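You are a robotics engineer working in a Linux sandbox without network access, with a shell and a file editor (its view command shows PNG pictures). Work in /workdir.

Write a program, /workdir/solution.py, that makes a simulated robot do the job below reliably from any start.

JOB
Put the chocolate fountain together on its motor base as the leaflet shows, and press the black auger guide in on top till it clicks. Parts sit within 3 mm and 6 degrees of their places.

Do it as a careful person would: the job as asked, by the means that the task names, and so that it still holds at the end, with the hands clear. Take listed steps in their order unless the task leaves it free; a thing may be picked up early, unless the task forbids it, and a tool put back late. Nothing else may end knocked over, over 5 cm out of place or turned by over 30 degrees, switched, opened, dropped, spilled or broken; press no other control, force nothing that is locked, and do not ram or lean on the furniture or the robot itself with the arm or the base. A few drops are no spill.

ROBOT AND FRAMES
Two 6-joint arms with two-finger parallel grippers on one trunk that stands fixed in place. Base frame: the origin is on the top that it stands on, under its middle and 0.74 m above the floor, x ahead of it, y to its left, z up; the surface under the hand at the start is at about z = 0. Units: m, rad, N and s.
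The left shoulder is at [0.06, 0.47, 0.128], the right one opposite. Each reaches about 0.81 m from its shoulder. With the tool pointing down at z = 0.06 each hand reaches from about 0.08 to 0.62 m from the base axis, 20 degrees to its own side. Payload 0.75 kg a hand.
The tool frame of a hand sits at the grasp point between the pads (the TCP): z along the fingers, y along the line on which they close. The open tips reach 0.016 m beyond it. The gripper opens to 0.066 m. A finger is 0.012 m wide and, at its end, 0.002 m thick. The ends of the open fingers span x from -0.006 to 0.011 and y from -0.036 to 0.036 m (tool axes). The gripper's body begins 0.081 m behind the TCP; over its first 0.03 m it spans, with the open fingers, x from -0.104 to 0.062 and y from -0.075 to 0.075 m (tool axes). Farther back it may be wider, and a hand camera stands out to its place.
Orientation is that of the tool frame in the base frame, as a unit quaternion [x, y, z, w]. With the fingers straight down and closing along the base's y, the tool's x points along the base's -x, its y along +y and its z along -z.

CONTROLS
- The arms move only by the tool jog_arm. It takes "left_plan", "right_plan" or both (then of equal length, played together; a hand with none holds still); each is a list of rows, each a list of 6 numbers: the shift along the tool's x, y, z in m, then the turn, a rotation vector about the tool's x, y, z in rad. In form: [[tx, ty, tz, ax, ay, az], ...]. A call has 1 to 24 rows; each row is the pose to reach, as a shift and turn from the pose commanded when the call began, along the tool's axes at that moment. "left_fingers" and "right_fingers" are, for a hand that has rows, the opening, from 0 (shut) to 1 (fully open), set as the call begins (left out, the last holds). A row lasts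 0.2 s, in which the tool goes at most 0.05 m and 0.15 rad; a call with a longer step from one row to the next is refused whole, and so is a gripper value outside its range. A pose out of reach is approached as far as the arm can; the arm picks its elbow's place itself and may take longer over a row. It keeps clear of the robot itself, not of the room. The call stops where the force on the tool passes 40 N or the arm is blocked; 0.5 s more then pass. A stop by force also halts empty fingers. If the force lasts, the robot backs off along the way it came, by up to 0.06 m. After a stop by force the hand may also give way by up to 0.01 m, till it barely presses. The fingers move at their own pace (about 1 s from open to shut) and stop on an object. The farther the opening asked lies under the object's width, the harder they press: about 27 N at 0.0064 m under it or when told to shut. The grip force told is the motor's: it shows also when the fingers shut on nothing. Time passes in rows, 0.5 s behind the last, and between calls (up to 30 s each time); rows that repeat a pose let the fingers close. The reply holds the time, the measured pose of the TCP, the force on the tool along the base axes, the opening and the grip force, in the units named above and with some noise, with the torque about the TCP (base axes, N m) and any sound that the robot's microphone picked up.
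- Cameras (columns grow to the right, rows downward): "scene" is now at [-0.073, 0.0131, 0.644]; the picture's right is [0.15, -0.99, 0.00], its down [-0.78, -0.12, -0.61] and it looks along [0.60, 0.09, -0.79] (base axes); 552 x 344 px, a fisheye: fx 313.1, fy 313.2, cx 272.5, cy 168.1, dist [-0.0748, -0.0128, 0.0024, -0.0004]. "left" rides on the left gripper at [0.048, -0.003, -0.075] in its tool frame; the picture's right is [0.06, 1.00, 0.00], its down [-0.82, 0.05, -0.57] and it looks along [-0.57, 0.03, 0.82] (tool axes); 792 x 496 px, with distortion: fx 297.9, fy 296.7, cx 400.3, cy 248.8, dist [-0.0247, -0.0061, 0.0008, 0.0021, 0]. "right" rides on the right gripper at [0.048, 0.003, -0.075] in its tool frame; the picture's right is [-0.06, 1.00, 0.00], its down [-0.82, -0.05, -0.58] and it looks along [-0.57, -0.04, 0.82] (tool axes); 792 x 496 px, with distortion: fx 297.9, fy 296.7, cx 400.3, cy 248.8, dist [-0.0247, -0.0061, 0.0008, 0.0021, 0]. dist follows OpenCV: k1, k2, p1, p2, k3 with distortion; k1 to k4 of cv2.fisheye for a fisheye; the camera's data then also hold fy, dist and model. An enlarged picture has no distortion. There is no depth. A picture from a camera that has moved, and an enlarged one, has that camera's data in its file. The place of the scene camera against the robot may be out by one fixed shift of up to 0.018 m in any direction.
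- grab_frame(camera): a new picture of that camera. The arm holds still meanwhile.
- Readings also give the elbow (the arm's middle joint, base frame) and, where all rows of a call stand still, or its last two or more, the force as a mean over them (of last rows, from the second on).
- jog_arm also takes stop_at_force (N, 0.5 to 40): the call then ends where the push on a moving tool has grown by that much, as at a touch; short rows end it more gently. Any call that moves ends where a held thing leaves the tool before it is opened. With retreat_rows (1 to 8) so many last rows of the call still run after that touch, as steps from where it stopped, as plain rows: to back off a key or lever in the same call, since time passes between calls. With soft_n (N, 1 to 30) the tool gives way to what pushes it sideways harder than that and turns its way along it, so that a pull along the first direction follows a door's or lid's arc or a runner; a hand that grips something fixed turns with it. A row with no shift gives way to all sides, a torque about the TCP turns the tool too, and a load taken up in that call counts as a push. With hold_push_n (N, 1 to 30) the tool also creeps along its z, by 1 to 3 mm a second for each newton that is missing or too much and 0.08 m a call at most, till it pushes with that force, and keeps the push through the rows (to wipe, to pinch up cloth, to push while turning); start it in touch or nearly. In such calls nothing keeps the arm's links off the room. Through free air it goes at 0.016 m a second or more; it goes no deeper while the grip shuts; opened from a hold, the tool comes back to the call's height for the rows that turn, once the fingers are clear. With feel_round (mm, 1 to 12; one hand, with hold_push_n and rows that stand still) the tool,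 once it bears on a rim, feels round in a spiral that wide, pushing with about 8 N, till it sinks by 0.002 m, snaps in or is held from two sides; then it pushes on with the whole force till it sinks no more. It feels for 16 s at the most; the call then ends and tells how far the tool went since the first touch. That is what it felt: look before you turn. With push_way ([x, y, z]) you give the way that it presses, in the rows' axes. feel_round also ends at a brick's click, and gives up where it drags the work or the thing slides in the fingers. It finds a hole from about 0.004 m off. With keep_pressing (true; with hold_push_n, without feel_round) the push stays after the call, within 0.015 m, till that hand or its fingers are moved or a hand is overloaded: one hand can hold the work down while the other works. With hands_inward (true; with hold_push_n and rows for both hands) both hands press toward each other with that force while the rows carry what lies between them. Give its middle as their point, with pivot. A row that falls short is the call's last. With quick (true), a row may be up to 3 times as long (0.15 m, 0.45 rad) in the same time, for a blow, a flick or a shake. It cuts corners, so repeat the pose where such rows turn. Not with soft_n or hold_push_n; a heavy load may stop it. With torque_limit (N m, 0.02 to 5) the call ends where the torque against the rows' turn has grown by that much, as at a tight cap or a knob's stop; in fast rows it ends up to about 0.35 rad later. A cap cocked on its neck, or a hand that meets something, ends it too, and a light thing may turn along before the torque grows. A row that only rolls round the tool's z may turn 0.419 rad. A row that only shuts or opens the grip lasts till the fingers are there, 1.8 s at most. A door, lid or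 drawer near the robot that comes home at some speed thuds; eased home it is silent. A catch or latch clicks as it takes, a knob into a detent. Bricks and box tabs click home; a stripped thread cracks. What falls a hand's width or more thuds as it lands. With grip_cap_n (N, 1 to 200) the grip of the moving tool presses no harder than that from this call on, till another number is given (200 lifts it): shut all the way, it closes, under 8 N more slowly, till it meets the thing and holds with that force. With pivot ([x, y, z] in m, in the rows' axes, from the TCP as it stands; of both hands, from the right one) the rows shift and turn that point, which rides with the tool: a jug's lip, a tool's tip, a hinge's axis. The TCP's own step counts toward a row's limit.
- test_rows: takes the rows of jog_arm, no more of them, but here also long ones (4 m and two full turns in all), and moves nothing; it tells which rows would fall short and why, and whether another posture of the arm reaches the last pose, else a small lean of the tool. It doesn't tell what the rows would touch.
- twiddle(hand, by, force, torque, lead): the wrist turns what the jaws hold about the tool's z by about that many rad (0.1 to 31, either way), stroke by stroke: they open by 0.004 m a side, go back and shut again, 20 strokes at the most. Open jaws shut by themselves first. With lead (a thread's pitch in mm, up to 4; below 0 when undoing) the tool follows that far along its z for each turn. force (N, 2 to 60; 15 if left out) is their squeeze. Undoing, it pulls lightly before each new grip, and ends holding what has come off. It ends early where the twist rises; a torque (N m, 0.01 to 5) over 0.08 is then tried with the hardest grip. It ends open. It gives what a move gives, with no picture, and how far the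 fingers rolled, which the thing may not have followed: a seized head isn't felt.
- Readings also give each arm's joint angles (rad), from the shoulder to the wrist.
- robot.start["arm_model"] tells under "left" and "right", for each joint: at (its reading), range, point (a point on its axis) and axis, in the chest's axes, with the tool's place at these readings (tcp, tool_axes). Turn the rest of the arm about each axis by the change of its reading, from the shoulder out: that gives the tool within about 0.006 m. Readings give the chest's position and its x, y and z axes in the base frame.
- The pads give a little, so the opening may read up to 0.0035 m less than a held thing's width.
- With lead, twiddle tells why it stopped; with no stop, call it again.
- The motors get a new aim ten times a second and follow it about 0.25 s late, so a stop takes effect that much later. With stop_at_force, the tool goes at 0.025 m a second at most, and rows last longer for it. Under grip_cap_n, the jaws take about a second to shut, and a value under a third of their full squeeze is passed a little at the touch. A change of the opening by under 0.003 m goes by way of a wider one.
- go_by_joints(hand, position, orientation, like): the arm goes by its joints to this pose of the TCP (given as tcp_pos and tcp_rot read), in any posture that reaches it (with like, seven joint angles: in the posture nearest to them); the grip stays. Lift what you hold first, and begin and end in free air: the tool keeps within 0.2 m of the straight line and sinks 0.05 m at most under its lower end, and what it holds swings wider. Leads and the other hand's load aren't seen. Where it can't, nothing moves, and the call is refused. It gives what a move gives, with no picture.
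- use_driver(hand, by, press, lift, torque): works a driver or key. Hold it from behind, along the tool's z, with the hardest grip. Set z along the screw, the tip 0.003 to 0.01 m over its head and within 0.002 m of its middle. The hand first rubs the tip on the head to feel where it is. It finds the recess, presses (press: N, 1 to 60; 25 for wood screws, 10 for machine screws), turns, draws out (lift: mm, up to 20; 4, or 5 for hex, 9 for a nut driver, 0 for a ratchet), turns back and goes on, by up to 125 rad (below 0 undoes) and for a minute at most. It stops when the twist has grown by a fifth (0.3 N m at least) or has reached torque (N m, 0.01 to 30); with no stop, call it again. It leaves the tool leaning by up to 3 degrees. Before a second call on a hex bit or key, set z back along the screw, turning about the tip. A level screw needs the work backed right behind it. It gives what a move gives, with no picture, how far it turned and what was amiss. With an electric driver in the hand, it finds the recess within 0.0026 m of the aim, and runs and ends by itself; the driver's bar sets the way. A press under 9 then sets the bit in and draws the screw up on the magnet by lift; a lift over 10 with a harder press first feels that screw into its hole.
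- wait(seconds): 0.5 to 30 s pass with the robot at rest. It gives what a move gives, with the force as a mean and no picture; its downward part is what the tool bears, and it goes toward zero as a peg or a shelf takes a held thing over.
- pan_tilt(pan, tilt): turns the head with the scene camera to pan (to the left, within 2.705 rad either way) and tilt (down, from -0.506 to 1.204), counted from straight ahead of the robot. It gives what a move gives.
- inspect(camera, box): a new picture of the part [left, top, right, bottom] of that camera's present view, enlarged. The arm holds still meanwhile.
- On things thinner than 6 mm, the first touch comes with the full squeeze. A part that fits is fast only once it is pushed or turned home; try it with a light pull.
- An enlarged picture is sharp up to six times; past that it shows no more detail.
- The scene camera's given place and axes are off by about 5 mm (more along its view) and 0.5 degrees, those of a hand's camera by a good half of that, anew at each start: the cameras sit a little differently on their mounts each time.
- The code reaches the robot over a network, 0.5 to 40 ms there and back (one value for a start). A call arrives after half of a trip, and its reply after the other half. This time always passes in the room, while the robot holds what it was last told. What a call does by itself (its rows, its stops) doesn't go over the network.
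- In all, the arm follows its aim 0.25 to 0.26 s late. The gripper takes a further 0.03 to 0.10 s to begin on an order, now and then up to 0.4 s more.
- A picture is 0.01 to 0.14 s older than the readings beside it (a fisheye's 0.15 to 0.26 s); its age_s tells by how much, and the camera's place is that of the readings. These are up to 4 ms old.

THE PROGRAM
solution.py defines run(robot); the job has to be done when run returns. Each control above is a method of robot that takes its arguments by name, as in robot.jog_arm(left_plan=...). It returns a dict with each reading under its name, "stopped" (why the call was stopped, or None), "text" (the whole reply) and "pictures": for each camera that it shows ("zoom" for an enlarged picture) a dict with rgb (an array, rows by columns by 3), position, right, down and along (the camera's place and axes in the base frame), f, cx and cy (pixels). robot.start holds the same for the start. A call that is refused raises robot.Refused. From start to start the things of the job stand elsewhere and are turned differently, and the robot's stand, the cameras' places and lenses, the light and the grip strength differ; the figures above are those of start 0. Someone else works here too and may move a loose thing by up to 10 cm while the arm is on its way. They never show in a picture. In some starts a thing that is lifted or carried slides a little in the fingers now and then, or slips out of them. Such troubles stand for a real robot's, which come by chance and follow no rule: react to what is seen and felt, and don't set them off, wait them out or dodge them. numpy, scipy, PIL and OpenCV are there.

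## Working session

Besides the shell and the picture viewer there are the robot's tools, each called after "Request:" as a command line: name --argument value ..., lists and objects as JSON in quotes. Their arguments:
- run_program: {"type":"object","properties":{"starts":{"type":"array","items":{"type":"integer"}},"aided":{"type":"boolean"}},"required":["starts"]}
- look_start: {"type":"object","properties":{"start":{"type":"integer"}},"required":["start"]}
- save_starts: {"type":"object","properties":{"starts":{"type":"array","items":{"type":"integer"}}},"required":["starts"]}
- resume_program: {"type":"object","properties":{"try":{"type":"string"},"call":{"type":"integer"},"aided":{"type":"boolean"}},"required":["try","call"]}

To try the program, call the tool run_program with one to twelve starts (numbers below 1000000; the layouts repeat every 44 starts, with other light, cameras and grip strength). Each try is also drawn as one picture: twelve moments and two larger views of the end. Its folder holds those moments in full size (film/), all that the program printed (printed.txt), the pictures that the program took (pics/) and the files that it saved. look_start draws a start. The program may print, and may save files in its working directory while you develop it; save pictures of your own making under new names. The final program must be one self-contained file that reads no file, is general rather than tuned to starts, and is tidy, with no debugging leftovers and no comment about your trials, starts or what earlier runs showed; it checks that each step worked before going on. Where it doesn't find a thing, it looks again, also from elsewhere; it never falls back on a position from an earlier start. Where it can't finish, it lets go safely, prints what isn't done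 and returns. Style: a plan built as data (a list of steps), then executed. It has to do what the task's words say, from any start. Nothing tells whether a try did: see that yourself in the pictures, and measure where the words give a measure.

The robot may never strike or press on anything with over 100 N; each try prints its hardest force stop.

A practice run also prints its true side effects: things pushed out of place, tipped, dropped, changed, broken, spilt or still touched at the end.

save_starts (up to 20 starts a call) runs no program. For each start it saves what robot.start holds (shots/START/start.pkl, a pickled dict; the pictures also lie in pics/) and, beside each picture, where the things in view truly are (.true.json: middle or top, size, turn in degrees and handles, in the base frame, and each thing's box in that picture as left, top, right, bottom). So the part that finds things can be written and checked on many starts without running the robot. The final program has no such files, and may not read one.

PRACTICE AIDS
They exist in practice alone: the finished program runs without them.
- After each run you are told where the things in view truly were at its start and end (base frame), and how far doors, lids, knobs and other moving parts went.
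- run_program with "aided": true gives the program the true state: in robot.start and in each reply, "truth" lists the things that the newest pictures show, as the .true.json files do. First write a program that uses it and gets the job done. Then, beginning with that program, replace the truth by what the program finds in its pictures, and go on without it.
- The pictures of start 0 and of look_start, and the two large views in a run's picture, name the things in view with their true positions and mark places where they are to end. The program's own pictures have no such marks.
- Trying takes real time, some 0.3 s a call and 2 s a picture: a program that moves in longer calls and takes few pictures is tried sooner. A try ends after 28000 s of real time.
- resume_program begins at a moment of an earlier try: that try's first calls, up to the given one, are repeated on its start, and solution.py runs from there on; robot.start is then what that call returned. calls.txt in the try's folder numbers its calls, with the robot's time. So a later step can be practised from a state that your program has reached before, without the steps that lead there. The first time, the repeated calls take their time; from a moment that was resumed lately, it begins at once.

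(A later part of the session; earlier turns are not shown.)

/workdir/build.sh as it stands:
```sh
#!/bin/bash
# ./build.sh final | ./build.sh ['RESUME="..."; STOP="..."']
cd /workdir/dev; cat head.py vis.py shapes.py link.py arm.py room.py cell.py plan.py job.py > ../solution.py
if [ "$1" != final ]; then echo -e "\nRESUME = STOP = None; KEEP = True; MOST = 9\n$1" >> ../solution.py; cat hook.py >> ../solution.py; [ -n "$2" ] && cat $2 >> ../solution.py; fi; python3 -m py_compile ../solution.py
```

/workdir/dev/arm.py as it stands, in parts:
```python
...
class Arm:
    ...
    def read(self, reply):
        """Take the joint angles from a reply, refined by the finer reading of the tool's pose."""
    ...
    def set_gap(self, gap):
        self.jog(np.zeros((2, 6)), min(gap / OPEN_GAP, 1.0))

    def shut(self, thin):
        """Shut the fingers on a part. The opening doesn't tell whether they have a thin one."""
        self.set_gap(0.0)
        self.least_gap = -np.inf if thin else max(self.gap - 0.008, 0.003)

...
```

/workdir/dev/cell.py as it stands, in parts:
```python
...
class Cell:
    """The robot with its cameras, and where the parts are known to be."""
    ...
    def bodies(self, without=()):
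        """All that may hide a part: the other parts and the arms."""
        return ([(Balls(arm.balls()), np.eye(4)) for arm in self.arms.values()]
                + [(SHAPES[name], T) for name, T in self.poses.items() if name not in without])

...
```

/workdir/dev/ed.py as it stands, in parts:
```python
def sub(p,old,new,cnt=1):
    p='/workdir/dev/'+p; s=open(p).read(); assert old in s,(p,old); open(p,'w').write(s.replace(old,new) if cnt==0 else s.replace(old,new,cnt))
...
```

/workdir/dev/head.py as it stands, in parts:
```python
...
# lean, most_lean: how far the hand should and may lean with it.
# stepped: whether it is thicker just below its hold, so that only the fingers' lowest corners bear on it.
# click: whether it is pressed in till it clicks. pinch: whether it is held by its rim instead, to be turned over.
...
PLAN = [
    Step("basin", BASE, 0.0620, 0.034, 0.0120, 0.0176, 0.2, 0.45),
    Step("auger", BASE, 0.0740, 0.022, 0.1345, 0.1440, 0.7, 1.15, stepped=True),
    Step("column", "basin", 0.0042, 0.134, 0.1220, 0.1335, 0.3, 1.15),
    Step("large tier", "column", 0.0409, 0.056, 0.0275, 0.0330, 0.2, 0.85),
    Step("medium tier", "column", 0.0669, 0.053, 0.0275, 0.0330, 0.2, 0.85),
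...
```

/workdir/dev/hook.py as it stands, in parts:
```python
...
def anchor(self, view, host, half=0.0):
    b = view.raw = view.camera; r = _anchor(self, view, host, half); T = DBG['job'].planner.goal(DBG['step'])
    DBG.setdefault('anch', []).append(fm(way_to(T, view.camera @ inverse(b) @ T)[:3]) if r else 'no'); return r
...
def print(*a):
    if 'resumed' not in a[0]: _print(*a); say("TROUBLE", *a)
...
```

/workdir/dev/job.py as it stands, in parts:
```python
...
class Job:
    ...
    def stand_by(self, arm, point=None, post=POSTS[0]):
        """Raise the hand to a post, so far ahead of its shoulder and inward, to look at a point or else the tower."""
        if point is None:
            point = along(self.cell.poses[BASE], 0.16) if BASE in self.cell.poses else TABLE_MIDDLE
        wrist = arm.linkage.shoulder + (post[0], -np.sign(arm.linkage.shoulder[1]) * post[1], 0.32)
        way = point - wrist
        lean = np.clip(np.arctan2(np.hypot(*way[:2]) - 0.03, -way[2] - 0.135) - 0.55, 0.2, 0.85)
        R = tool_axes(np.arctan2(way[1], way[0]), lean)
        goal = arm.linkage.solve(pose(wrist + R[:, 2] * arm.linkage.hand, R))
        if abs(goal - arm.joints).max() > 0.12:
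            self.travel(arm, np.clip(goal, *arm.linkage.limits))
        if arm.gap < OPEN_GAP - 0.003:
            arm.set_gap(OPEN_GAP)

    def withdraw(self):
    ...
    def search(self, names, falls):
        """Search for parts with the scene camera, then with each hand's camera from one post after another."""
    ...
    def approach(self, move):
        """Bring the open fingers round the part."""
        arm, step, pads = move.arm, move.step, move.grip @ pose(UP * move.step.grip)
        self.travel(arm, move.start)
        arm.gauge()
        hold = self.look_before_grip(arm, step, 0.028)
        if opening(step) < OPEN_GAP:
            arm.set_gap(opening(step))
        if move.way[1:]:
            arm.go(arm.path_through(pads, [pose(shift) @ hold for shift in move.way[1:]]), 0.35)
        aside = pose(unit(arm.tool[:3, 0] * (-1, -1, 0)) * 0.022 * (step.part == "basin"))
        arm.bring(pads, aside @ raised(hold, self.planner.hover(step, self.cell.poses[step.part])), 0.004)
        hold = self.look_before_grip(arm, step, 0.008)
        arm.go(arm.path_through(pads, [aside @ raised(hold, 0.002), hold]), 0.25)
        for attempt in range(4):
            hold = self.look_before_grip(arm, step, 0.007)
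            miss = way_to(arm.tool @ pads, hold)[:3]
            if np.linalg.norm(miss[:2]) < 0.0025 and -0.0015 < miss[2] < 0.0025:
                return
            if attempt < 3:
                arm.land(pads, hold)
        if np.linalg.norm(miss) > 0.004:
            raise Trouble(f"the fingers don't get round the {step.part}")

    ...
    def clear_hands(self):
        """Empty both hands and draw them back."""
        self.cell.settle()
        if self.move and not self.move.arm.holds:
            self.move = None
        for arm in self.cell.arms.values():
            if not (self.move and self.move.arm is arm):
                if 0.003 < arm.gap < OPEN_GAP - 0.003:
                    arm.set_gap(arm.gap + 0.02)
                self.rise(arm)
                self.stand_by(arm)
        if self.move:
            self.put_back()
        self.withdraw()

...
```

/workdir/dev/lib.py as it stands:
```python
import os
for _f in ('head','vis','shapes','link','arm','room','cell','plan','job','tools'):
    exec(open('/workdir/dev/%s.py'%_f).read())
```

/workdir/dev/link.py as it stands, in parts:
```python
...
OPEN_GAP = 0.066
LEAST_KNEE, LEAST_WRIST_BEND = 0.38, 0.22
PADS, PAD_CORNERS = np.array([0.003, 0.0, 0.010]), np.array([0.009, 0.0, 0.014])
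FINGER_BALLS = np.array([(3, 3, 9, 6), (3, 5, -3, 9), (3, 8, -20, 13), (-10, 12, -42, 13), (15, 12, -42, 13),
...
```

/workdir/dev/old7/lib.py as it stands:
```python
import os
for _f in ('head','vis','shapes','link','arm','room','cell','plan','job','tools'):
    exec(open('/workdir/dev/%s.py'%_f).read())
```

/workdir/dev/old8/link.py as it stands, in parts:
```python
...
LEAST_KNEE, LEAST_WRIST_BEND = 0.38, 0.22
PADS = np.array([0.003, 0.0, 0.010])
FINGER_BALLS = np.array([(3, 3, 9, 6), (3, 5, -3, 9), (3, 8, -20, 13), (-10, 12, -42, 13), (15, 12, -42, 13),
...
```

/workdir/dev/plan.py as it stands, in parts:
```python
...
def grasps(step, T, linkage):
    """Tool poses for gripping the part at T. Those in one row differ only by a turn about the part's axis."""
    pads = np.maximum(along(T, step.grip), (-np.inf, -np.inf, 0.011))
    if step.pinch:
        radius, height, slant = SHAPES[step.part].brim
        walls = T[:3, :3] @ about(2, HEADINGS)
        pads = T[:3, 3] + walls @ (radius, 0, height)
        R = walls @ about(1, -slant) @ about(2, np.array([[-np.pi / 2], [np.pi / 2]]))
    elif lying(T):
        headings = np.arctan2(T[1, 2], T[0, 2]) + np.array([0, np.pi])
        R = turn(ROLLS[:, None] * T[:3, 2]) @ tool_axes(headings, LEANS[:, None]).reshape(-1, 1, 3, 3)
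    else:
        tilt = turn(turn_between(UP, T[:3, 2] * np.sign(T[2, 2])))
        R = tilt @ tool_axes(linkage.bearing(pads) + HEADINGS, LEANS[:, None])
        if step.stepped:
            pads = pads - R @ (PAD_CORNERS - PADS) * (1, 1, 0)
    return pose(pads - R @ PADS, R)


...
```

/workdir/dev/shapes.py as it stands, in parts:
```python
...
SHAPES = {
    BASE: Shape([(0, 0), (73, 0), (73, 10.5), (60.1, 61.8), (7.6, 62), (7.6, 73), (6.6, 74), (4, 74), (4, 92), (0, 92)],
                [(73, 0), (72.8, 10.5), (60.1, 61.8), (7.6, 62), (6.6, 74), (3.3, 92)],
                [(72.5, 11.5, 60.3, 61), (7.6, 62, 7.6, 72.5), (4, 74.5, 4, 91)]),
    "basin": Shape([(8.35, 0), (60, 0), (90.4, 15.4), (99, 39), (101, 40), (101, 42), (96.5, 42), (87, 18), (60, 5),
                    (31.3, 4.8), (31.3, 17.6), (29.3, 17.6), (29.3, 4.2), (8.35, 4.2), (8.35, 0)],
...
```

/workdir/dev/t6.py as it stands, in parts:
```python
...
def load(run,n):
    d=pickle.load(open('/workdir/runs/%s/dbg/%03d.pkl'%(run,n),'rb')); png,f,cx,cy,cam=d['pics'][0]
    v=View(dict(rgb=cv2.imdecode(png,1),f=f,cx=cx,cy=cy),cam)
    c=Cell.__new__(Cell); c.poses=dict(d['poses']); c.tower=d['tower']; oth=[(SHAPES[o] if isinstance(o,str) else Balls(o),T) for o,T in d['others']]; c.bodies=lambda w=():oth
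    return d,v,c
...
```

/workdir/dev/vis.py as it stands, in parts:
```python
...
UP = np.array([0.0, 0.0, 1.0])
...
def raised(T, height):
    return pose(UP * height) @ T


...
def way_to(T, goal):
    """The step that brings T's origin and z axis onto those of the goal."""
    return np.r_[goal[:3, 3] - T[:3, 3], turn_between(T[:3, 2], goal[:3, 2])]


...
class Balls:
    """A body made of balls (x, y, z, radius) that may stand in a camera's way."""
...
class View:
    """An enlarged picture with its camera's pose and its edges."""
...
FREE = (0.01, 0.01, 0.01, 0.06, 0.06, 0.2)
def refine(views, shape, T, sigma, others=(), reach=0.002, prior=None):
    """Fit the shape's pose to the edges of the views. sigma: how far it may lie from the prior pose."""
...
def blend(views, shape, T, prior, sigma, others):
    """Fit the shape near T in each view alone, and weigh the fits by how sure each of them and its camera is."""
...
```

```bash
cd /workdir/runs; grep -h -o 'gap \[[0-3]\.[0-9]\]' 0[2-4]*/dbg.txt | sort | uniq -c; cd ../dev; python3 - <<'E'
exec(open('ed.py').read())
sub('head.py',"# stepped: whether it is thicker just below its hold, so that only the fingers' lowest corners bear on it.",
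"# stepped: whether it has a shoulder just below its hold, which the corners of leaning fingers have to stay above.")
sub('link.py','PADS, PAD_CORNERS = np.array([0.003, 0.0, 0.010]), np.array([0.009, 0.0, 0.014])','PADS = np.array([0.003, 0.0, 0.010])')
sub('plan.py','''        if step.stepped:
            pads = pads - R @ (PAD_CORNERS - PADS) * (1, 1, 0)
''','''        pads = pads + UP * 0.0035 * step.stepped
''')
sub('job.py',"-0.0015 < miss[2] < 0.0025:","-0.0015 < miss[2] < (0.001 if step.stepped else 0.0025):")
sub('job.py',"""                if 0.003 < arm.gap < OPEN_GAP - 0.003:
                    arm.set_gap(arm.gap + 0.02)
""","""                if arm.gap < OPEN_GAP - 0.003:
                    arm.set_gap(arm.gap + 0.02)
""")
sub('arm.py',"max(self.gap - 0.008, 0.003)","max(self.gap - 0.008, 0.0015)")
E
cd ..; ./build.sh 'MOST=4; STOP="column"'; grep -n "0.003 < arm.gap" -r dev/old*/ | cut -c1-140
```

```text
     73 gap [0.0]
      3 gap [1.1]
     10 gap [1.6]
     10 gap [2.0]
     20 gap [2.4]
      1 gap [2.7]
      7 gap [2.9]
      3 gap [3.0]
      6 gap [3.1]
      5 gap [3.2]
     10 gap [3.4]
     56 gap [3.7]
dev/old6/job.py:373:                if 0.003 < arm.gap < OPEN_GAP - 0.003:
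dev/old7/job.py:365:                if 0.003 < arm.gap < OPEN_GAP - 0.003:
dev/old8/solution_047.py:1777:                if 0.003 < arm.gap < OPEN_GAP - 0.003:
dev/old8/job.py:371:                if 0.003 < arm.gap < OPEN_GAP - 0.003:
```

Request:
run_program --starts '[112,104,156,150,144,146,139,132]' --aided true

```text
start 112: the program ran to its end; ended at 146 s after 141 calls; force stops 0; side effects: none; picture: runs/050_start112/film.png
truly, at the start (base frame, m): fountain motor base middle [0.332, 0.12, 0.046], turned 14.0 degrees; fountain basin middle [0.417, 0.409, 0.021], turned -86.0 degrees; auger middle [0.181, 0.342, 0.083], turned -105.0 degrees; fountain column middle [0.089, 0.154, 0.074], turned 100.0 degrees; large tier middle [0.471, -0.26, 0.017], turned -97.0 degrees; medium tier middle [0.42, -0.049, 0.017], turned -85.0 degrees; small tier middle [0.259, -0.232, 0.017], turned -92.0 degrees; crown middle [0.161, 0.025, 0.011], turned 30.0 degrees; auger guide middle [0.304, -0.024, 0.017], turned 71.0 degrees; purple tea tin middle [0.345, -0.39, 0.03], turned -65.0 degrees; leaflet middle [0.616, 0.061, 0.133], turned -90.0 degrees; green tea tin middle [0.435, -0.39, 0.03], turned -92.0 degrees; auger stand middle [0.181, 0.342, 0.015], turned -105.0 degrees; red tea tin middle [0.345, -0.475, 0.03], turned -74.0 degrees; yellow tea tin middle [0.435, -0.475, 0.03], turned -101.0 degrees; tea scoop middle [0.245, -0.48, 0.009], turned -90.0 degrees
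truly, at the end (base frame, m): fountain motor base middle [0.332, 0.12, 0.046], turned 14.0 degrees; fountain basin middle [0.332, 0.119, 0.083], turned -131.0 degrees; auger middle [0.332, 0.12, 0.145], turned -89.0 degrees; fountain column middle [0.089, 0.154, 0.074], turned 100.0 degrees; large tier middle [0.471, -0.26, 0.017], turned -97.0 degrees; medium tier middle [0.42, -0.049, 0.017], turned -85.0 degrees; small tier middle [0.259, -0.232, 0.017], turned -92.0 degrees; crown middle [0.161, 0.025, 0.011], turned 30.0 degrees; auger guide middle [0.304, -0.024, 0.017], turned 71.0 degrees; purple tea tin middle [0.345, -0.39, 0.03], turned -65.0 degrees; green tea tin middle [0.435, -0.39, 0.03], turned -92.0 degrees; auger stand middle [0.179, 0.343, 0.015], turned -105.0 degrees; red tea tin middle [0.345, -0.475, 0.03], turned -74.0 degrees; yellow tea tin middle [0.435, -0.475, 0.03], turned -101.0 degrees; tea scoop middle [0.245, -0.48, 0.009], turned -90.0 degrees; blue tea tin middle [0.345, -0.56, 0.03], turned -83.0 degrees

start 104: the program ran to its end; ended at 139 s after 131 calls; force stops 0; side effects: none; picture: runs/050_start104/film.png
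truly, at the start (base frame, m): fountain motor base middle [0.351, 0.021, 0.046], turned -94.0 degrees; fountain basin middle [0.397, 0.246, 0.021], turned -87.0 degrees; auger middle [0.234, 0.311, 0.083], turned -97.0 degrees; fountain column middle [0.231, 0.181, 0.074], turned 12.0 degrees; large tier middle [0.419, -0.287, 0.017], turned 81.0 degrees; medium tier middle [0.434, -0.125, 0.017], turned -88.0 degrees; small tier middle [0.123, -0.274, 0.017], turned -60.0 degrees; crown middle [0.197, 0.036, 0.011], turned -112.0 degrees; auger guide middle [0.129, 0.129, 0.017], turned -117.0 degrees; purple tea tin middle [0.345, -0.44, 0.03], turned -65.0 degrees; green tea tin middle [0.435, -0.44, 0.03], turned -92.0 degrees; leaflet middle [0.619, 0.01, 0.133], turned -90.0 degrees; auger stand middle [0.234, 0.311, 0.015], turned -97.0 degrees; red tea tin middle [0.345, -0.525, 0.03], turned -74.0 degrees; yellow tea tin middle [0.435, -0.525, 0.03], turned -101.0 degrees; tea scoop middle [0.245, -0.53, 0.009], turned -90.0 degrees
truly, at the end (base frame, m): fountain motor base middle [0.351, 0.021, 0.046], turned -94.0 degrees; fountain basin middle [0.352, 0.021, 0.083], turned -117.0 degrees; auger middle [0.351, 0.021, 0.145], turned -89.0 degrees; fountain column middle [0.231, 0.181, 0.074], turned 12.0 degrees; large tier middle [0.419, -0.287, 0.017], turned 81.0 degrees; medium tier middle [0.434, -0.125, 0.017], turned -88.0 degrees; small tier middle [0.123, -0.274, 0.017], turned -60.0 degrees; crown middle [0.197, 0.036, 0.011], turned -112.0 degrees; auger guide middle [0.129, 0.129, 0.017], turned -117.0 degrees; purple tea tin middle [0.345, -0.44, 0.03], turned -65.0 degrees; green tea tin middle [0.435, -0.44, 0.03], turned -92.0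 degrees; auger stand middle [0.231, 0.313, 0.015], turned -97.0 degrees; red tea tin middle [0.345, -0.525, 0.03], turned -74.0 degrees; yellow tea tin middle [0.435, -0.525, 0.03], turned -101.0 degrees; tea scoop middle [0.245, -0.53, 0.009], turned -90.0 degrees; blue tea tin middle [0.345, -0.61, 0.03], turned -83.0 degrees

start 156: the program ran to its end; ended at 135 s after 130 calls; force stops 0; side effects: none; picture: runs/050_start156/film.png
truly, at the start (base frame, m): fountain motor base middle [0.332, 0.119, 0.046], turned 14.0 degrees; fountain basin middle [0.418, 0.409, 0.021], turned -86.0 degrees; auger middle [0.181, 0.342, 0.083], turned -105.0 degrees; fountain column middle [0.089, 0.154, 0.074], turned 100.0 degrees; large tier middle [0.471, -0.26, 0.017], turned -97.0 degrees; medium tier middle [0.42, -0.049, 0.017], turned -85.0 degrees; small tier middle [0.258, -0.232, 0.017], turned -92.0 degrees; crown middle [0.161, 0.025, 0.011], turned 30.0 degrees; auger guide middle [0.304, -0.024, 0.017], turned 71.0 degrees; auger stand middle [0.181, 0.342, 0.015], turned -105.0 degrees; purple tea tin middle [0.345, -0.39, 0.03], turned -65.0 degrees; green tea tin middle [0.435, -0.39, 0.03], turned -92.0 degrees; leaflet middle [0.616, 0.061, 0.133], turned -90.0 degrees; red tea tin middle [0.345, -0.475, 0.03], turned -74.0 degrees; yellow tea tin middle [0.435, -0.475, 0.03], turned -101.0 degrees; tea scoop middle [0.245, -0.48, 0.009], turned -90.0 degrees
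truly, at the end (base frame, m): fountain motor base middle [0.332, 0.119, 0.046], turned 14.0 degrees; fountain basin middle [0.332, 0.119, 0.083], turned -130.0 degrees; auger middle [0.332, 0.12, 0.145], turned -91.0 degrees; fountain column middle [0.089, 0.154, 0.074], turned 100.0 degrees; large tier middle [0.471, -0.26, 0.017], turned -97.0 degrees; medium tier middle [0.42, -0.049, 0.017], turned -85.0 degrees; small tier middle [0.258, -0.232, 0.017], turned -92.0 degrees; crown middle [0.161, 0.025, 0.011], turned 30.0 degrees; auger guide middle [0.304, -0.024, 0.017], turned 71.0 degrees; purple tea tin middle [0.345, -0.39, 0.03], turned -65.0 degrees; green tea tin middle [0.435, -0.39, 0.03], turned -92.0 degrees; auger stand middle [0.179, 0.344, 0.015], turned -105.0 degrees; red tea tin middle [0.345, -0.475, 0.03], turned -74.0 degrees; yellow tea tin middle [0.435, -0.475, 0.03], turned -101.0 degrees; tea scoop middle [0.245, -0.48, 0.009], turned -90.0 degrees; blue tea tin middle [0.345, -0.56, 0.03], turned -83.0 degrees

start 150: the program ran to its end; ended at 144 s after 138 calls; force stops 0; side effects: none; picture: runs/050_start150/film.png
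truly, at the start (base frame, m): fountain motor base middle [0.261, 0.021, 0.046], turned 70.0 degrees; fountain basin middle [0.392, 0.339, 0.021], turned -89.0 degrees; auger middle [0.203, 0.409, 0.083], turned -109.0 degrees; fountain column middle [0.065, 0.204, 0.074], turned 138.0 degrees; large tier middle [0.432, -0.194, 0.017], turned -86.0 degrees; medium tier middle [0.436, 0.001, 0.017], turned -85.0 degrees; small tier middle [0.289, -0.161, 0.017], turned -178.0 degrees; crown middle [0.394, 0.186, 0.011], turned 10.0 degrees; auger guide middle [0.101, -0.105, 0.017], turned -61.0 degrees; black tea tin middle [0.435, -0.51, 0.03], turned -110.0 degrees; yellow tea tin middle [0.435, -0.425, 0.03], turned -101.0 degrees; blue tea tin middle [0.345, -0.51, 0.03], turned -83.0 degrees; red tea tin middle [0.345, -0.425, 0.03], turned -74.0 degrees; green tea tin middle [0.435, -0.34, 0.03], turned -92.0 degrees; purple tea tin middle [0.345, -0.34, 0.03], turned -65.0 degrees; tea scoop middle [0.245, -0.43, 0.009], turned -90.0 degrees
truly, at the end (base frame, m): fountain motor base middle [0.261, 0.021, 0.046], turned 70.0 degrees; fountain basin middle [0.261, 0.021, 0.083], turned -133.0 degrees; auger middle [0.261, 0.022, 0.145], turned -141.0 degrees; fountain column middle [0.065, 0.204, 0.074], turned 138.0 degrees; large tier middle [0.432, -0.194, 0.017], turned -86.0 degrees; medium tier middle [0.436, 0.001, 0.017], turned -85.0 degrees; small tier middle [0.289, -0.161, 0.017], turned -178.0 degrees; crown middle [0.394, 0.186, 0.011], turned 10.0 degrees; auger guide middle [0.101, -0.105, 0.017], turned -61.0 degrees; purple tea tin middle [0.345, -0.34, 0.03], turned -65.0 degrees; red tea tin middle [0.345, -0.425, 0.03], turned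 -74.0 degrees; green tea tin middle [0.435, -0.34, 0.03], turned -92.0 degrees; tea scoop middle [0.245, -0.43, 0.009], turned -90.0 degrees; yellow tea tin middle [0.435, -0.425, 0.03], turned -101.0 degrees; blue tea tin middle [0.345, -0.51, 0.03], turned -83.0 degrees; auger stand middle [0.202, 0.409, 0.015], turned -109.0 degrees

start 144: the program ran to its end; ended at 136 s after 127 calls; force stops 0; side effects: none; picture: runs/050_start144/film.png
truly, at the start (base frame, m): fountain motor base middle [0.233, -0.016, 0.046], turned -10.0 degrees; fountain basin middle [0.403, 0.274, 0.021], turned -89.0 degrees; auger middle [0.182, 0.271, 0.083], turned -63.0 degrees; fountain column middle [0.375, 0.005, 0.074], turned -159.0 degrees; large tier middle [0.442, -0.311, 0.017], turned -87.0 degrees; medium tier middle [0.421, -0.145, 0.017], turned -90.0 degrees; small tier middle [0.3, -0.275, 0.017], turned -80.0 degrees; crown middle [0.124, -0.199, 0.011], turned -11.0 degrees; auger guide middle [0.374, 0.094, 0.017], turned -153.0 degrees; auger stand middle [0.182, 0.271, 0.015], turned -63.0 degrees; purple tea tin middle [0.345, -0.44, 0.03], turned -65.0 degrees; leaflet middle [0.619, 0.01, 0.133], turned -90.0 degrees; green tea tin middle [0.435, -0.44, 0.03], turned -92.0 degrees; red tea tin middle [0.345, -0.525, 0.03], turned -74.0 degrees; yellow tea tin middle [0.435, -0.525, 0.03], turned -101.0 degrees; tea scoop middle [0.245, -0.53, 0.009], turned -90.0 degrees
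truly, at the end (base frame, m): fountain motor base middle [0.233, -0.016, 0.046], turned -10.0 degrees; fountain basin middle [0.234, -0.016, 0.083], turned -135.0 degrees; auger middle [0.233, -0.016, 0.145], turned 0.0 degrees; fountain column middle [0.375, 0.005, 0.074], turned -159.0 degrees; large tier middle [0.442, -0.311, 0.017], turned -87.0 degrees; medium tier middle [0.421, -0.145, 0.017], turned -90.0 degrees; small tier middle [0.3, -0.275, 0.017], turned -80.0 degrees; crown middle [0.124, -0.199, 0.011], turned -11.0 degrees; auger guide middle [0.374, 0.094, 0.017], turned -153.0 degrees; purple tea tin middle [0.345, -0.44, 0.03], turned -65.0 degrees; green tea tin middle [0.435, -0.44, 0.03], turned -92.0 degrees; red tea tin middle [0.345, -0.525, 0.03], turned -74.0 degrees; auger stand middle [0.181, 0.271, 0.015], turned -63.0 degrees; tea scoop middle [0.245, -0.53, 0.009], turned -90.0 degrees; yellow tea tin middle [0.435, -0.525, 0.03], turned -101.0 degrees; blue tea tin middle [0.345, -0.61, 0.03], turned -83.0 degrees

start 146: the program ran to its end; ended at 134 s after 128 calls; force stops 0; side effects: none; picture: runs/050_start146/film.png
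truly, at the start (base frame, m): fountain motor base middle [0.344, 0.176, 0.046], turned 5.0 degrees; fountain basin middle [0.385, 0.395, 0.021], turned -87.0 degrees; auger middle [0.209, 0.365, 0.083], turned -107.0 degrees; fountain column middle [0.137, 0.136, 0.074], turned -56.0 degrees; large tier middle [0.347, -0.247, 0.017], turned -71.0 degrees; medium tier middle [0.368, -0.003, 0.017], turned -118.0 degrees; small tier middle [0.103, -0.267, 0.017], turned 3.0 degrees; crown middle [0.125, -0.062, 0.011], turned 77.0 degrees; auger guide middle [0.246, 0.006, 0.017], turned -67.0 degrees; auger stand middle [0.209, 0.365, 0.015], turned -107.0 degrees; leaflet middle [0.569, 0.06, 0.133], turned -90.0 degrees; purple tea tin middle [0.295, -0.39, 0.03], turned -65.0 degrees; green tea tin middle [0.385, -0.39, 0.03], turned -92.0 degrees
truly, at the end (base frame, m): fountain motor base middle [0.344, 0.176, 0.046], turned 5.0 degrees; fountain basin middle [0.344, 0.175, 0.083], turned -118.0 degrees; auger middle [0.344, 0.176, 0.145], turned -87.0 degrees; fountain column middle [0.137, 0.136, 0.074], turned -56.0 degrees; large tier middle [0.347, -0.247, 0.017], turned -71.0 degrees; medium tier middle [0.368, -0.003, 0.017], turned -118.0 degrees; small tier middle [0.103, -0.267, 0.017], turned 3.0 degrees; crown middle [0.125, -0.062, 0.011], turned 77.0 degrees; auger guide middle [0.246, 0.006, 0.017], turned -67.0 degrees; auger stand middle [0.209, 0.368, 0.015], turned -107.0 degrees; purple tea tin middle [0.295, -0.39, 0.03], turned -65.0 degrees; green tea tin middle [0.385, -0.39, 0.03], turned -92.0 degrees; red tea tin middle [0.295, -0.475, 0.03], turned -74.0 degrees; yellow tea tin middle [0.385, -0.475, 0.03], turned -101.0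 degrees; tea scoop middle [0.195, -0.48, 0.009], turned -90.0 degrees; blue tea tin middle [0.295, -0.56, 0.03], turned -83.0 degrees

start 139: the program ran to its end; ended at 173 s after 151 calls; force stops 0; side effects: none; picture: runs/050_start139/film.png
truly, at the start (base frame, m): fountain motor base middle [0.183, -0.067, 0.046], turned -163.0 degrees; fountain basin middle [0.381, 0.228, 0.021], turned -91.0 degrees; auger middle [0.177, 0.242, 0.083], turned -57.0 degrees; fountain column middle [0.186, 0.117, 0.074], turned -132.0 degrees; large tier middle [0.409, -0.3, 0.017], turned 104.0 degrees; medium tier middle [0.441, -0.107, 0.017], turned -82.0 degrees; small tier middle [0.176, -0.337, 0.017], turned -1.0 degrees; crown middle [0.047, -0.156, 0.011], turned -88.0 degrees; auger guide middle [0.227, -0.236, 0.017], turned 101.0 degrees; purple tea tin middle [0.345, -0.44, 0.03], turned -65.0 degrees; auger stand middle [0.177, 0.242, 0.015], turned -57.0 degrees; green tea tin middle [0.435, -0.44, 0.03], turned -92.0 degrees; red tea tin middle [0.345, -0.525, 0.03], turned -74.0 degrees; tea scoop middle [0.245, -0.53, 0.009], turned -90.0 degrees; yellow tea tin middle [0.435, -0.525, 0.03], turned -101.0 degrees
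truly, at the end (base frame, m): fountain motor base middle [0.183, -0.067, 0.046], turned -164.0 degrees; fountain basin middle [0.184, -0.067, 0.083], turned -144.0 degrees; auger middle [0.183, -0.067, 0.145], turned 15.0 degrees; fountain column middle [0.186, 0.117, 0.074], turned -132.0 degrees; large tier middle [0.409, -0.3, 0.017], turned 104.0 degrees; medium tier middle [0.441, -0.107, 0.017], turned -82.0 degrees; small tier middle [0.176, -0.337, 0.017], turned -1.0 degrees; crown middle [0.047, -0.156, 0.011], turned -88.0 degrees; auger guide middle [0.227, -0.236, 0.017], turned 101.0 degrees; purple tea tin middle [0.345, -0.44, 0.03], turned -65.0 degrees; green tea tin middle [0.435, -0.44, 0.03], turned -92.0 degrees; red tea tin middle [0.345, -0.525, 0.03], turned -74.0 degrees; tea scoop middle [0.245, -0.53, 0.009], turned -90.0 degrees; auger stand middle [0.178, 0.243, 0.015], turned -57.0 degrees; yellow tea tin middle [0.435, -0.525, 0.03], turned -101.0 degrees; blue tea tin middle [0.345, -0.61, 0.03], turned -83.0 degrees

start 132: the program ran to its end; ended at 157 s after 141 calls; force stops 0; side effects: none; picture: runs/050_start132/film.png
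truly, at the start (base frame, m): fountain motor base middle [0.295, 0.152, 0.046], turned -89.0 degrees; fountain basin middle [0.399, 0.389, 0.021], turned -87.0 degrees; auger middle [0.159, 0.272, 0.083], turned -104.0 degrees; fountain column middle [0.138, 0.089, 0.074], turned -140.0 degrees; large tier middle [0.413, -0.191, 0.017], turned 14.0 degrees; medium tier middle [0.431, -0.009, 0.017], turned -101.0 degrees; small tier middle [0.166, -0.171, 0.017], turned 79.0 degrees; crown middle [0.225, -0.042, 0.011], turned -163.0 degrees; auger guide middle [0.412, 0.186, 0.017], turned -71.0 degrees; auger stand middle [0.159, 0.272, 0.015], turned -104.0 degrees; purple tea tin middle [0.345, -0.34, 0.03], turned -65.0 degrees; green tea tin middle [0.435, -0.34, 0.03], turned -92.0 degrees; leaflet middle [0.619, 0.11, 0.133], turned -90.0 degrees; red tea tin middle [0.345, -0.425, 0.03], turned -74.0 degrees; yellow tea tin middle [0.435, -0.425, 0.03], turned -101.0 degrees; tea scoop middle [0.245, -0.43, 0.009], turned -90.0 degrees
truly, at the end (base frame, m): fountain motor base middle [0.295, 0.151, 0.046], turned -89.0 degrees; fountain basin middle [0.295, 0.151, 0.083], turned -133.0 degrees; auger middle [0.295, 0.151, 0.145], turned -111.0 degrees; fountain column middle [0.138, 0.089, 0.074], turned -140.0 degrees; large tier middle [0.413, -0.191, 0.017], turned 14.0 degrees; medium tier middle [0.431, -0.009, 0.017], turned -101.0 degrees; small tier middle [0.166, -0.171, 0.017], turned 79.0 degrees; crown middle [0.225, -0.042, 0.011], turned -163.0 degrees; auger guide middle [0.412, 0.186, 0.017], turned -71.0 degrees; purple tea tin middle [0.345, -0.34, 0.03], turned -65.0 degrees; red tea tin middle [0.345, -0.425, 0.03], turned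 -74.0 degrees; green tea tin middle [0.435, -0.34, 0.03], turned -92.0 degrees; yellow tea tin middle [0.435, -0.425, 0.03], turned -101.0 degrees; tea scoop middle [0.245, -0.43, 0.009], turned -90.0 degrees; blue tea tin middle [0.345, -0.51, 0.03], turned -83.0 degrees; auger stand middle [0.159, 0.268, 0.015], turned -104.0 degrees
```

```bash
cd /workdir/runs; cat > ../aug.py <<'E'
import glob,re,sys
for f in sorted(glob.glob('/workdir/runs/%s*/dbg.txt'%sys.argv[1])):
    L=open(f).read().split('\n')
    for i,l in enumerate(L):
        if 'move auger ' in l and 'guide' not in l:
            seg=L[i:i+70]; 
            k=next((j for j,x in enumerate(seg) if 'fingers' in x and ' 0.000' in x),None)
            if k is None: continue
            pads=[x.split('pads at')[-1][:32] for x in seg[k:k+14] if 'pads at' in x or 'TROUBLE' in x]
            print(f.split('/')[-2], l.split('lean')[1], 'lands',sum(' land ' in x for x in seg[:k]), seg[k].split('gap')[1], *pads)
E
python3 ../aug.py 050; cd ..; ./sum.py 050 | grep -v END | cut -c1-200
```

```text
050_start104  40 lands 0  [4.4]  [1.8 0.6 138.3] up 1.000  [1.5 0.7 138.7] up 1.000
050_start112  40 lands 1  [4.3]  [0.9 -0.5 139.0] up 1.000  [1.0 -0.5 139.6] up 1.000
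050_start132  64 lands 5  [4.6]  [-2.9 -0.1 135.6] up 1.000  [-3.2 -0.2 135.4] up 0.997
050_start139  32 lands 0  [4.6]  [-1.6 -0.8 138.0] up 1.000  [-1.3 -2.5 138.2] up 1.000
050_start144  40 lands 0  [4.5]  [0.7 0.2 137.6] up 1.000  [-0.7 -0.5 137.9] up 1.000
050_start146  32 lands 0  [4.4]  [1.5 0.2 138.8] up 1.000  [1.3 -0.3 138.9] up 1.000
050_start150  24 lands 1  [4.7]  [-0.3 0.5 137.3] up 1.000  [0.1 0.6 137.5] up 1.000
050_start156  40 lands 0  [4.4]  [0.6 0.5 138.2] up 1.000  [-0.0 0.5 138.5] up 1.000
050_start104 basin L p1 0.56 0.5/-0.9/5 | auger L p1 0.64 0.4/0.1/1 | colum  p0 1.00 
050_start112 basin L p1 0.53 1.8/1.3/10 | auger L p1 0.63 0.6/0.2/2 | colum  p0 1.00 
050_start132 basin L p1 0.55 0.6/-0.2/6 | auger R p1 0.54 0.4/-0.1/0 | colum  p0 1.00 
      c106 MOVED auger stand [0.159, 0.272, 0.015] [0.159, 0.268, 0.015] tilt 0
050_start139 basin L p2f1 0.60 0.2/0.1/6 | auger L p1 0.59 0.4/0.1/0 | colum  p0 1.00 
050_start144 basin L p1 0.56 0.7/0.1/5 | auger L p1 0.52 0.8/0.2/2 | colum  p0 1.00 
050_start146 basin L p1 0.60 0.8/-0.4/4 | auger L p1 0.65 0.7/0.1/2 | colum  p0 1.00 
050_start150 basin L p1 0.67 0.9/-0.9/7 | auger L p1 0.55 0.8/0.2/2 | colum  p0 1.00 
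050_start156 basin L p1 0.53 1.8/1.3/9 | auger L p1 0.62 0.7/0.3/3 | colum  p0 1.00 
```

```bash
cd /workdir/runs; grep -h 'see_on_tower basin' 049*/dbg.txt 050*/dbg.txt | cut -c1-200; grep -n -A32 'move auger [0-9]' 050_start132/dbg.txt | cut -c1-150; n=$(grep 'see_on_tower basin' 050_start112/dbg.txt | grep -o '#[0-9]*' | tr -d '#'); python3 - <<E
import cv2,numpy as np
ims=[cv2.imread('/workdir/runs/050_start112/dbg/%03d_%d.jpg'%($n,k)) for k in (0,1)]
ims=[cv2.resize(i,(int(i.shape[1]*620/i.shape[0]),620)) for i in ims]
cv2.imwrite('/tmp/a.png',np.hstack(ims))
E
```

```text
c78 #41 see_on_tower basin score 0.58 n1285 moved [-0.6 0.1 0.5 -0.2 -8.2] SEAT [-0.5 -0.5 0.0 2.4 -5.4] ERR [-1.6 -0.5 0.0] tilt 0 A [-0.7 -0.1 0.1] [-0.0 -1.8 1.5]
c87 #45 see_on_tower basin score 0.54 n1308 moved [-0.3 -0.2 0.5 4.3 -1.5] SEAT [0.0 0.1 -0.3 -2.8 1.0] ERR [0.0 0.1 -0.3] tilt 0 A [-0.5 -0.6 0.6] [0.5 -0.1 -0.2]
c106 #62 see_on_tower basin score 0.56 n1306 moved [-0.4 -0.1 0.4 7.7 -1.3] SEAT [-0.3 -0.8 -0.4 2.6 5.1] ERR [-0.2 0.2 -0.4] tilt 0 A [-0.5 -0.5 0.1] [-0.4 -1.8 1.3]
c78 #42 see_on_tower basin score 0.56 n1336 moved [-0.0 -0.2 -0.5 -0.9 0.1] SEAT [0.1 0.2 -0.9 4.3 -0.2] ERR [-0.9 0.2 -0.9] tilt 0 A [-0.4 0.1 0.5] [0.0 -0.6 -0.0]
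c75 #41 see_on_tower basin score 0.65 n1284 moved [-0.2 -0.1 0.3 3.4 -0.9] SEAT [-0.3 -0.6 -1.0 3.5 5.3] ERR [-0.2 -0.6 -1.0] tilt 0 A [-0.7 -0.4 0.5] [-0.1 -1.3 0.7]
c117 #66 see_on_tower basin score 0.61 n1305 moved [-0.7 -0.1 0.3 5.9 -0.5] SEAT [-0.5 -0.1 -0.5 0.5 4.9] ERR [-0.4 -0.1 -0.5] tilt 0 A [-0.7 -0.4 0.2] [-0.3 -1.3 0.7]
c77 #42 see_on_tower basin score 0.68 n1285 moved [-0.3 0.0 0.5 8.6 -2.6] SEAT [-0.4 -0.3 -0.8 8.6 4.1] ERR [-0.4 -0.5 -0.8] tilt 0 A [-0.8 -0.2 0.3] [0.0 -1.4 0.8]
c77 #42 see_on_tower basin score 0.52 n1323 moved [-1.9 -0.4 1.0 10.6 0.4] SEAT [-2.0 -0.9 1.2 8.5 7.1] ERR [-1.9 -0.1 1.2] tilt 0 A [-1.0 -0.6 0.2] [-2.2 -0.0 1.7]
c77 #42 see_on_tower basin score 0.58 n1329 moved [-0.1 -0.2 -0.6 4.1 -2.6] SEAT [-0.5 0.4 -0.9 2.6 6.1] ERR [-0.4 0.3 -0.9] tilt 0 A [-0.7 -0.1 0.4] [-0.1 -0.9 0.6]
c79 #42 see_on_tower basin score 0.50 n1348 moved [-0.4 -0.0 0.6 5.6 0.3] SEAT [-0.0 -0.3 -0.6 1.4 -0.6] ERR [-1.0 -0.3 -0.6] tilt 0 A [-0.5 0.1 0.9] [-0.0 -0.5 0.1]
c76 #41 see_on_tower basin score 0.60 n1283 moved [-0.6 -0.1 0.6 -3.2 -7.7] SEAT [-0.5 -0.3 -0.2 -4.2 -5.8] ERR [-1.6 -0.2 -0.2] tilt 0 A [-0.9 -0.2 0.1] [0.2 -0.6 0.9]
c79 #42 see_on_tower basin score 0.61 n1271 moved [-0.3 0.8 -1.0 8.3 -5.7] SEAT [-0.2 -0.3 -1.1 11.0 -3.5] ERR [-0.3 0.5 -1.1] tilt 0 A [-0.6 0.1 0.1] [-0.2 -0.7 0.7]
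c77 #42 see_on_tower basin score 0.56 n1336 moved [-0.1 -0.2 0.1 1.0 -3.1] SEAT [0.0 -0.5 -0.9 2.8 4.3] ERR [-0.9 -0.6 -0.9] tilt 0 A [-0.7 -0.1 0.6] [0.1 -1.0 0.1]
c86 #44 see_on_tower basin score 0.53 n1327 moved [-2.0 -0.4 2.0 7.6 -1.1] SEAT [-1.6 -0.8 1.3 7.1 7.1] ERR [-1.5 0.1 1.3] tilt 0 A [-0.9 -0.6 0.1] [-1.9 0.5 2.2]
c73 #41 see_on_tower basin score 0.58 n1300 moved [-0.3 -0.2 0.7 3.7 1.9] SEAT [-0.3 -0.5 -0.2 -0.0 5.8] ERR [-0.2 -0.5 -0.2] tilt 0 A [-0.7 -0.5 0.4] [0.2 -1.0 0.4]
c89 #46 see_on_tower basin score 0.60 n1273 moved [-0.6 0.9 0.5 0.4 -13.6] SEAT [-0.2 0.0 0.1 -0.3 -6.0] ERR [-1.3 0.0 0.1] tilt 0 A [-0.3 -0.6 0.1] [0.3 -1.8 0.8]
c75 #41 see_on_tower basin score 0.56 n1285 moved [-1.0 0.2 0.4 -18.5 -8.8] SEAT [-0.5 -0.5 0.1 -0.6 -5.0] ERR [-1.7 -0.4 0.1] tilt 0 A [-0.7 -0.1 0.2] [0.1 -1.3 1.1]
c74 #41 see_on_tower basin score 0.60 n1305 moved [-0.3 -0.3 0.6 2.5 -4.0] SEAT [-0.2 -0.8 -0.4 -3.4 1.6] ERR [-0.2 0.2 -0.4] tilt 0 A [-0.9 -0.8 0.3] [-0.1 -0.9 0.5]
c82 #44 see_on_tower basin score 0.67 n1290 moved [-0.4 0.2 0.0 3.2 -0.3] SEAT [-0.8 -0.5 -0.9 3.6 6.5] ERR [-0.6 -0.6 -0.9] tilt 0 A [-0.8 -0.4 0.5] [0.0 -0.9 0.6]
c78 #41 see_on_tower basin score 0.53 n1323 moved [-1.8 -0.4 2.1 10.2 -2.5] SEAT [-1.6 -0.9 1.3 7.1 4.8] ERR [-1.5 -1.0 1.3] tilt 0 A [-0.7 -0.4 0.3] [-1.9 -0.3 1.7]
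71:c77 move auger 0.88 right [1.45 0.81 0.72 -0.00 0.49 0.00] [1.24 0.40 1.22 -0.11 0.40 0.12] [0 0 60] lean 64
72-c79   right travel miss [5.0 -4.1 0.6 5.7 -3.8] F [-1.4 -15.8 -3.5] gap [66.0]
73-c80   aim_at gauge moved [0.2 0.1 -8.6] F [-1.4 -15.8 -3.5] [1.5 13.0 2.0] dt 0.8
74-c84   gauge 5 [7.1 19.0 1.0 1.0 1.0 10.5] q [1.45 0.82 0.69 0.04 0.51 -0.02] lead [0.4 -31.5 0.5 -8.8 -11.9 3.3]
75-c86 #45 look_before_grip auger score 0.78 n89 moved [21.9 0.7 -6.5 28.8 -38.7]
76-c87   fingers right 0.036 gap [36.0]
77-c88   right bring miss [-2.8 1.1 -9.8 -9.8 3.0] F [2.7 17.1 0.4] gap [36.0]
78-c89   right land miss [-0.4 -0.5 9.0 16.6 -3.5] F [-0.1 -2.5 1.6] gap [36.0]
79-c90   right land miss [-0.1 -0.3 -4.3 -10.6 1.6] F [-0.9 1.2 2.6] gap [36.0]
80-c92 #46 look_before_grip auger score 0.78 n238 moved [-1.2 -4.7 0.5 -51.1 18.6]
81-c93   right approach miss [1.4 3.1 6.0 10.0 -0.3] F [-2.0 -12.8 -0.8] gap [36.0]
82-c95 #47 look_before_grip auger score 0.68 n265 moved [-0.3 -0.1 -0.2 -3.1 1.9]
83-c96   right land miss [-1.8 -2.3 -0.6 1.5 -0.5] F [0.8 -5.0 1.3] gap [36.0]
84-c98 #48 look_before_grip auger score 0.75 n278 moved [0.0 0.2 0.6 1.0 -0.9]
85-c99   right land miss [0.9 -1.0 -5.5 -11.5 1.5] F [0.3 0.8 2.4] gap [36.0]
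86-c101 #49 look_before_grip auger score 0.75 n273 moved [0.1 -0.2 -0.5 -0.1 0.0]
87-c102   right land miss [1.5 -0.9 -1.3 -2.2 0.2] F [0.3 1.5 3.3] gap [36.0]
88-c103   creep [-0.1 0.0 0.1] [-0.1 -0.5 -2.1]
89-c104 #50 look_before_grip auger score 0.75 n279 moved [-0.0 0.1 -0.0 0.2 -0.3]
90-c105   fingers right 0.000 gap [4.6]
91-c106 MOVED auger stand [0.159, 0.272, 0.015] [0.159, 0.268, 0.015] tilt 0
92-c106   right pick miss [4.9 0.8 2.8 11.6 -3.0] F [-2.3 -16.5 -2.8] gap [4.6]
93-c108 #51 check_grip auger score 0.67 n266 moved [-1.5 1.3 1.5 27.8 -1.7]
94-c108   pads at [-2.9 -0.1 135.6] up 1.000
95-c109   right travel miss [-5.8 6.3 -15.6 -17.4 8.6] F [4.0 11.4 3.1] gap [4.6]
96-c110   aim_at gauge moved [-0.4 0.1 0.6] F [4.0 11.4 3.1] [2.5 6.4 1.9] dt 0.8
97-c114   gauge 5 [6.2 14.4 5.0 1.0 1.0 5.3] q [1.21 0.39 1.21 -0.07 0.40 0.10] lead [-1.0 -23.6 -10.5 -6.8 -5.3 -7.6]
98-c116 #52 check_grip auger score 0.66 n265 moved [-0.6 -0.4 0.3 0.5 4.5]
99-c116   pads at [-3.2 -0.2 135.4] up 0.997
100-c120 #54 sight auger score 0.54 n559 moved [-7.2 4.2 -0.7 9.5 -10.7] sd [0.7 0.7 1.0] SEAT [-7.1 5.3 78.8 78.8 8.9] ERR [-0.5 -0.3 0.6] tilt 5 A [
101-c121   right bring miss [-1.4 1.0 1.6 3.5 0.7] F [-3.5 -9.2 -2.2] gap [4.6]
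102-c122   right land miss [-0.4 -1.4 -3.0 -3.2 3.4] F [1.4 1.3 2.7] gap [4.6]
103-c123   right bring miss [1.1 0.5 -1.3 -2.1 -0.7] F [1.6 1.4 3.4] gap [4.6]
```

View /tmp/a.png

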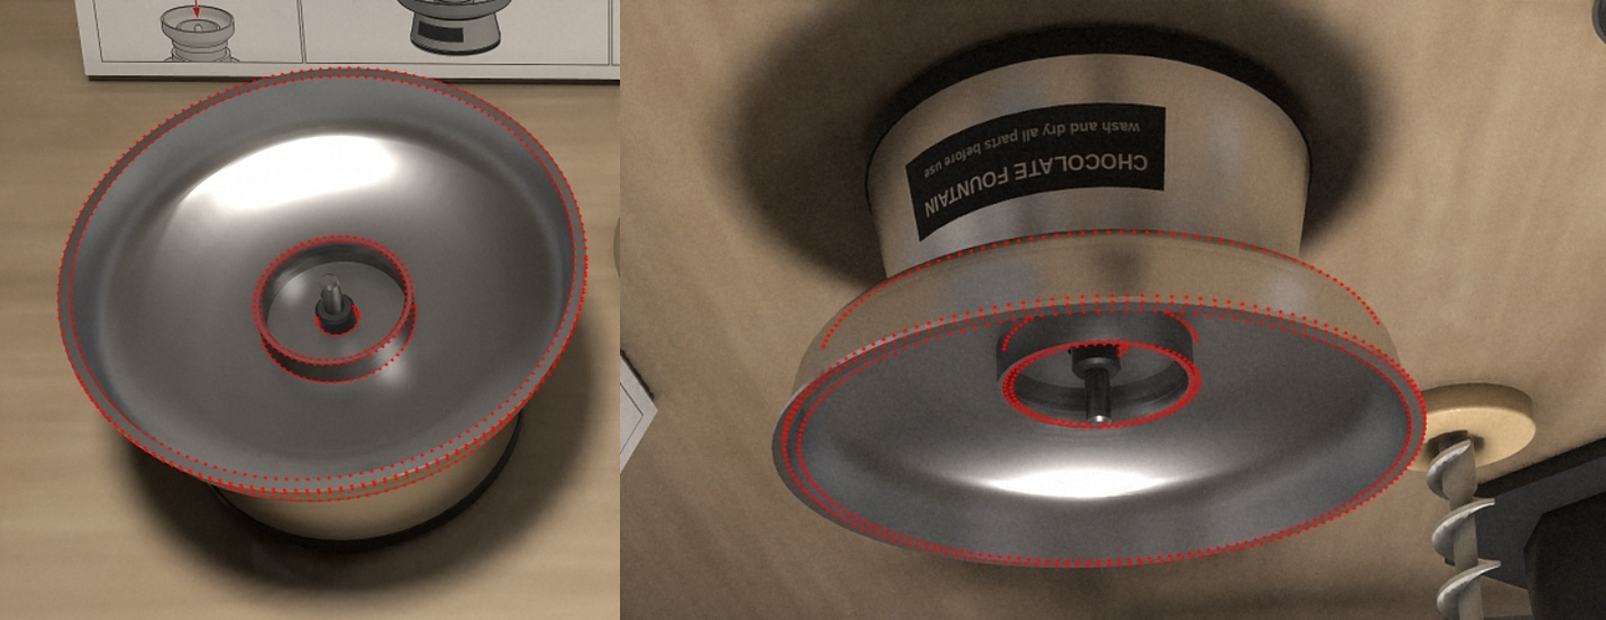

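```bash
cd /workdir/dev; cat > t23.py <<'E'
exec(open('/workdir/dev/lib.py').read())
import pickle,glob
from multiprocessing import Pool
def one(f):
    d=pickle.load(open(f,'rb')); step=next(s for s in PLAN if s.part==d['name']); shape=SHAPES[step.part]
    cell=Cell.__new__(Cell); cell.poses=d['poses']; cell.tower=d['tower']
    balls=[(Balls(o),T) for o,T in d['others'] if not isinstance(o,str)]
    cell.bodies=lambda without=(): balls+[(SHAPES[n],T) for n,T in cell.poses.items() if n not in without]
    views=[View(dict(rgb=cv2.imdecode(p[0],1),f=p[1],cx=p[2],cy=p[3]),raw) for p,raw in zip(d['pics'],d['raw'])]
    for v in views: cell.anchor(v,step.host)
    others=cell.bodies([step.part]); goal=raised(cell.poses[step.host],step.seat)
    a=d['pose']; b=blend(views,shape,a,a,FREE,others)
    each=[refine([v],shape,a,FREE,others,0.004) for v in views]
    return f,step.part,way_to(goal,a),way_to(goal,b.pose),b.score,[way_to(goal,e.pose) for e in each]
fs=[]
for r in glob.glob('/workdir/runs/04[69]_*')+glob.glob('/workdir/runs/050_*'):
    for l in open(r+'/dbg.txt'):
        m=re.search(r'#(\d+) see_on_tower .*score 0\.[4-9].*SEAT',l)
        if m: fs.append(r+'/dbg/%03d.pkl'%int(m[1]))
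with Pool(4) as p: R=p.map(one,fs)
for s in PLAN:
    rs=[r for r in R if r[1]==s.part]
    n=lambda k:np.sort([np.linalg.norm(r[k][:3])*1e3 for r in rs])
    print('%-12s %d seek med %.1f top %s | blend med %.1f top %s minscore %.2f'%(s.part,len(rs),np.median(n(2)),n(2)[-4:].round(1),np.median(n(3)),n(3)[-4:].round(1),min(r[4] for r in rs)))
for r in R:
    if max(np.linalg.norm(r[2][:3]),np.linalg.norm(r[3][:3]))>0.0019: print(r[0].split('/')[3],r[1],*[np.round(x[:3]*1e3,1) for x in (r[2],r[3],*r[5])])
E
OMP_NUM_THREADS=1 python3 t23.py
```

```text
basin        32 seek med 0.9 top [1.3 2.2 2.2 2.5] | blend med 1.2 top [1.5 1.5 1.5 1.5] minscore 0.63
auger        32 seek med 0.6 top [0.8 0.9 0.9 1. ] | blend med 0.7 top [0.9 0.9 1.  1.1] minscore 0.59
column       24 seek med 0.8 top [1.2 1.2 1.3 1.6] | blend med 1.0 top [1.2 1.2 1.2 1.2] minscore 0.61
large tier   24 seek med 0.7 top [0.9 0.9 1.  1.1] | blend med 0.7 top [0.9 1.  1.  1.1] minscore 0.70
medium tier  24 seek med 0.5 top [0.7 0.8 0.8 1. ] | blend med 0.6 top [0.7 0.8 0.8 1. ] minscore 0.74
small tier   24 seek med 0.4 top [0.7 0.7 0.7 0.8] | blend med 0.4 top [0.6 0.7 0.7 0.8] minscore 0.69
crown        24 seek med 0.4 top [0.7 0.8 0.8 1. ] | blend med 0.4 top [0.8 0.9 0.9 1.1] minscore 0.70
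auger guide  24 seek med 0.4 top [0.6 0.6 0.6 0.7] | blend med 0.4 top [0.6 0.6 0.6 0.6] minscore 0.65
049_start112 basin [-2.  -0.9  1.2] [-0.3 -0.7 -0.2] [-3.1 -1.5  2.7] [ -0.4 -11.5   6.1]
050_start112 basin [-1.6 -0.8  1.3] [ 0.  -0.5 -0. ] [-2.9 -1.3  3. ] [ -0.  -11.3   6.1]
050_start156 basin [-1.6 -0.9  1.3] [-0.  -0.6 -0. ] [-3.1 -1.5  3.3] [ -0.2 -11.2   5.9]
```

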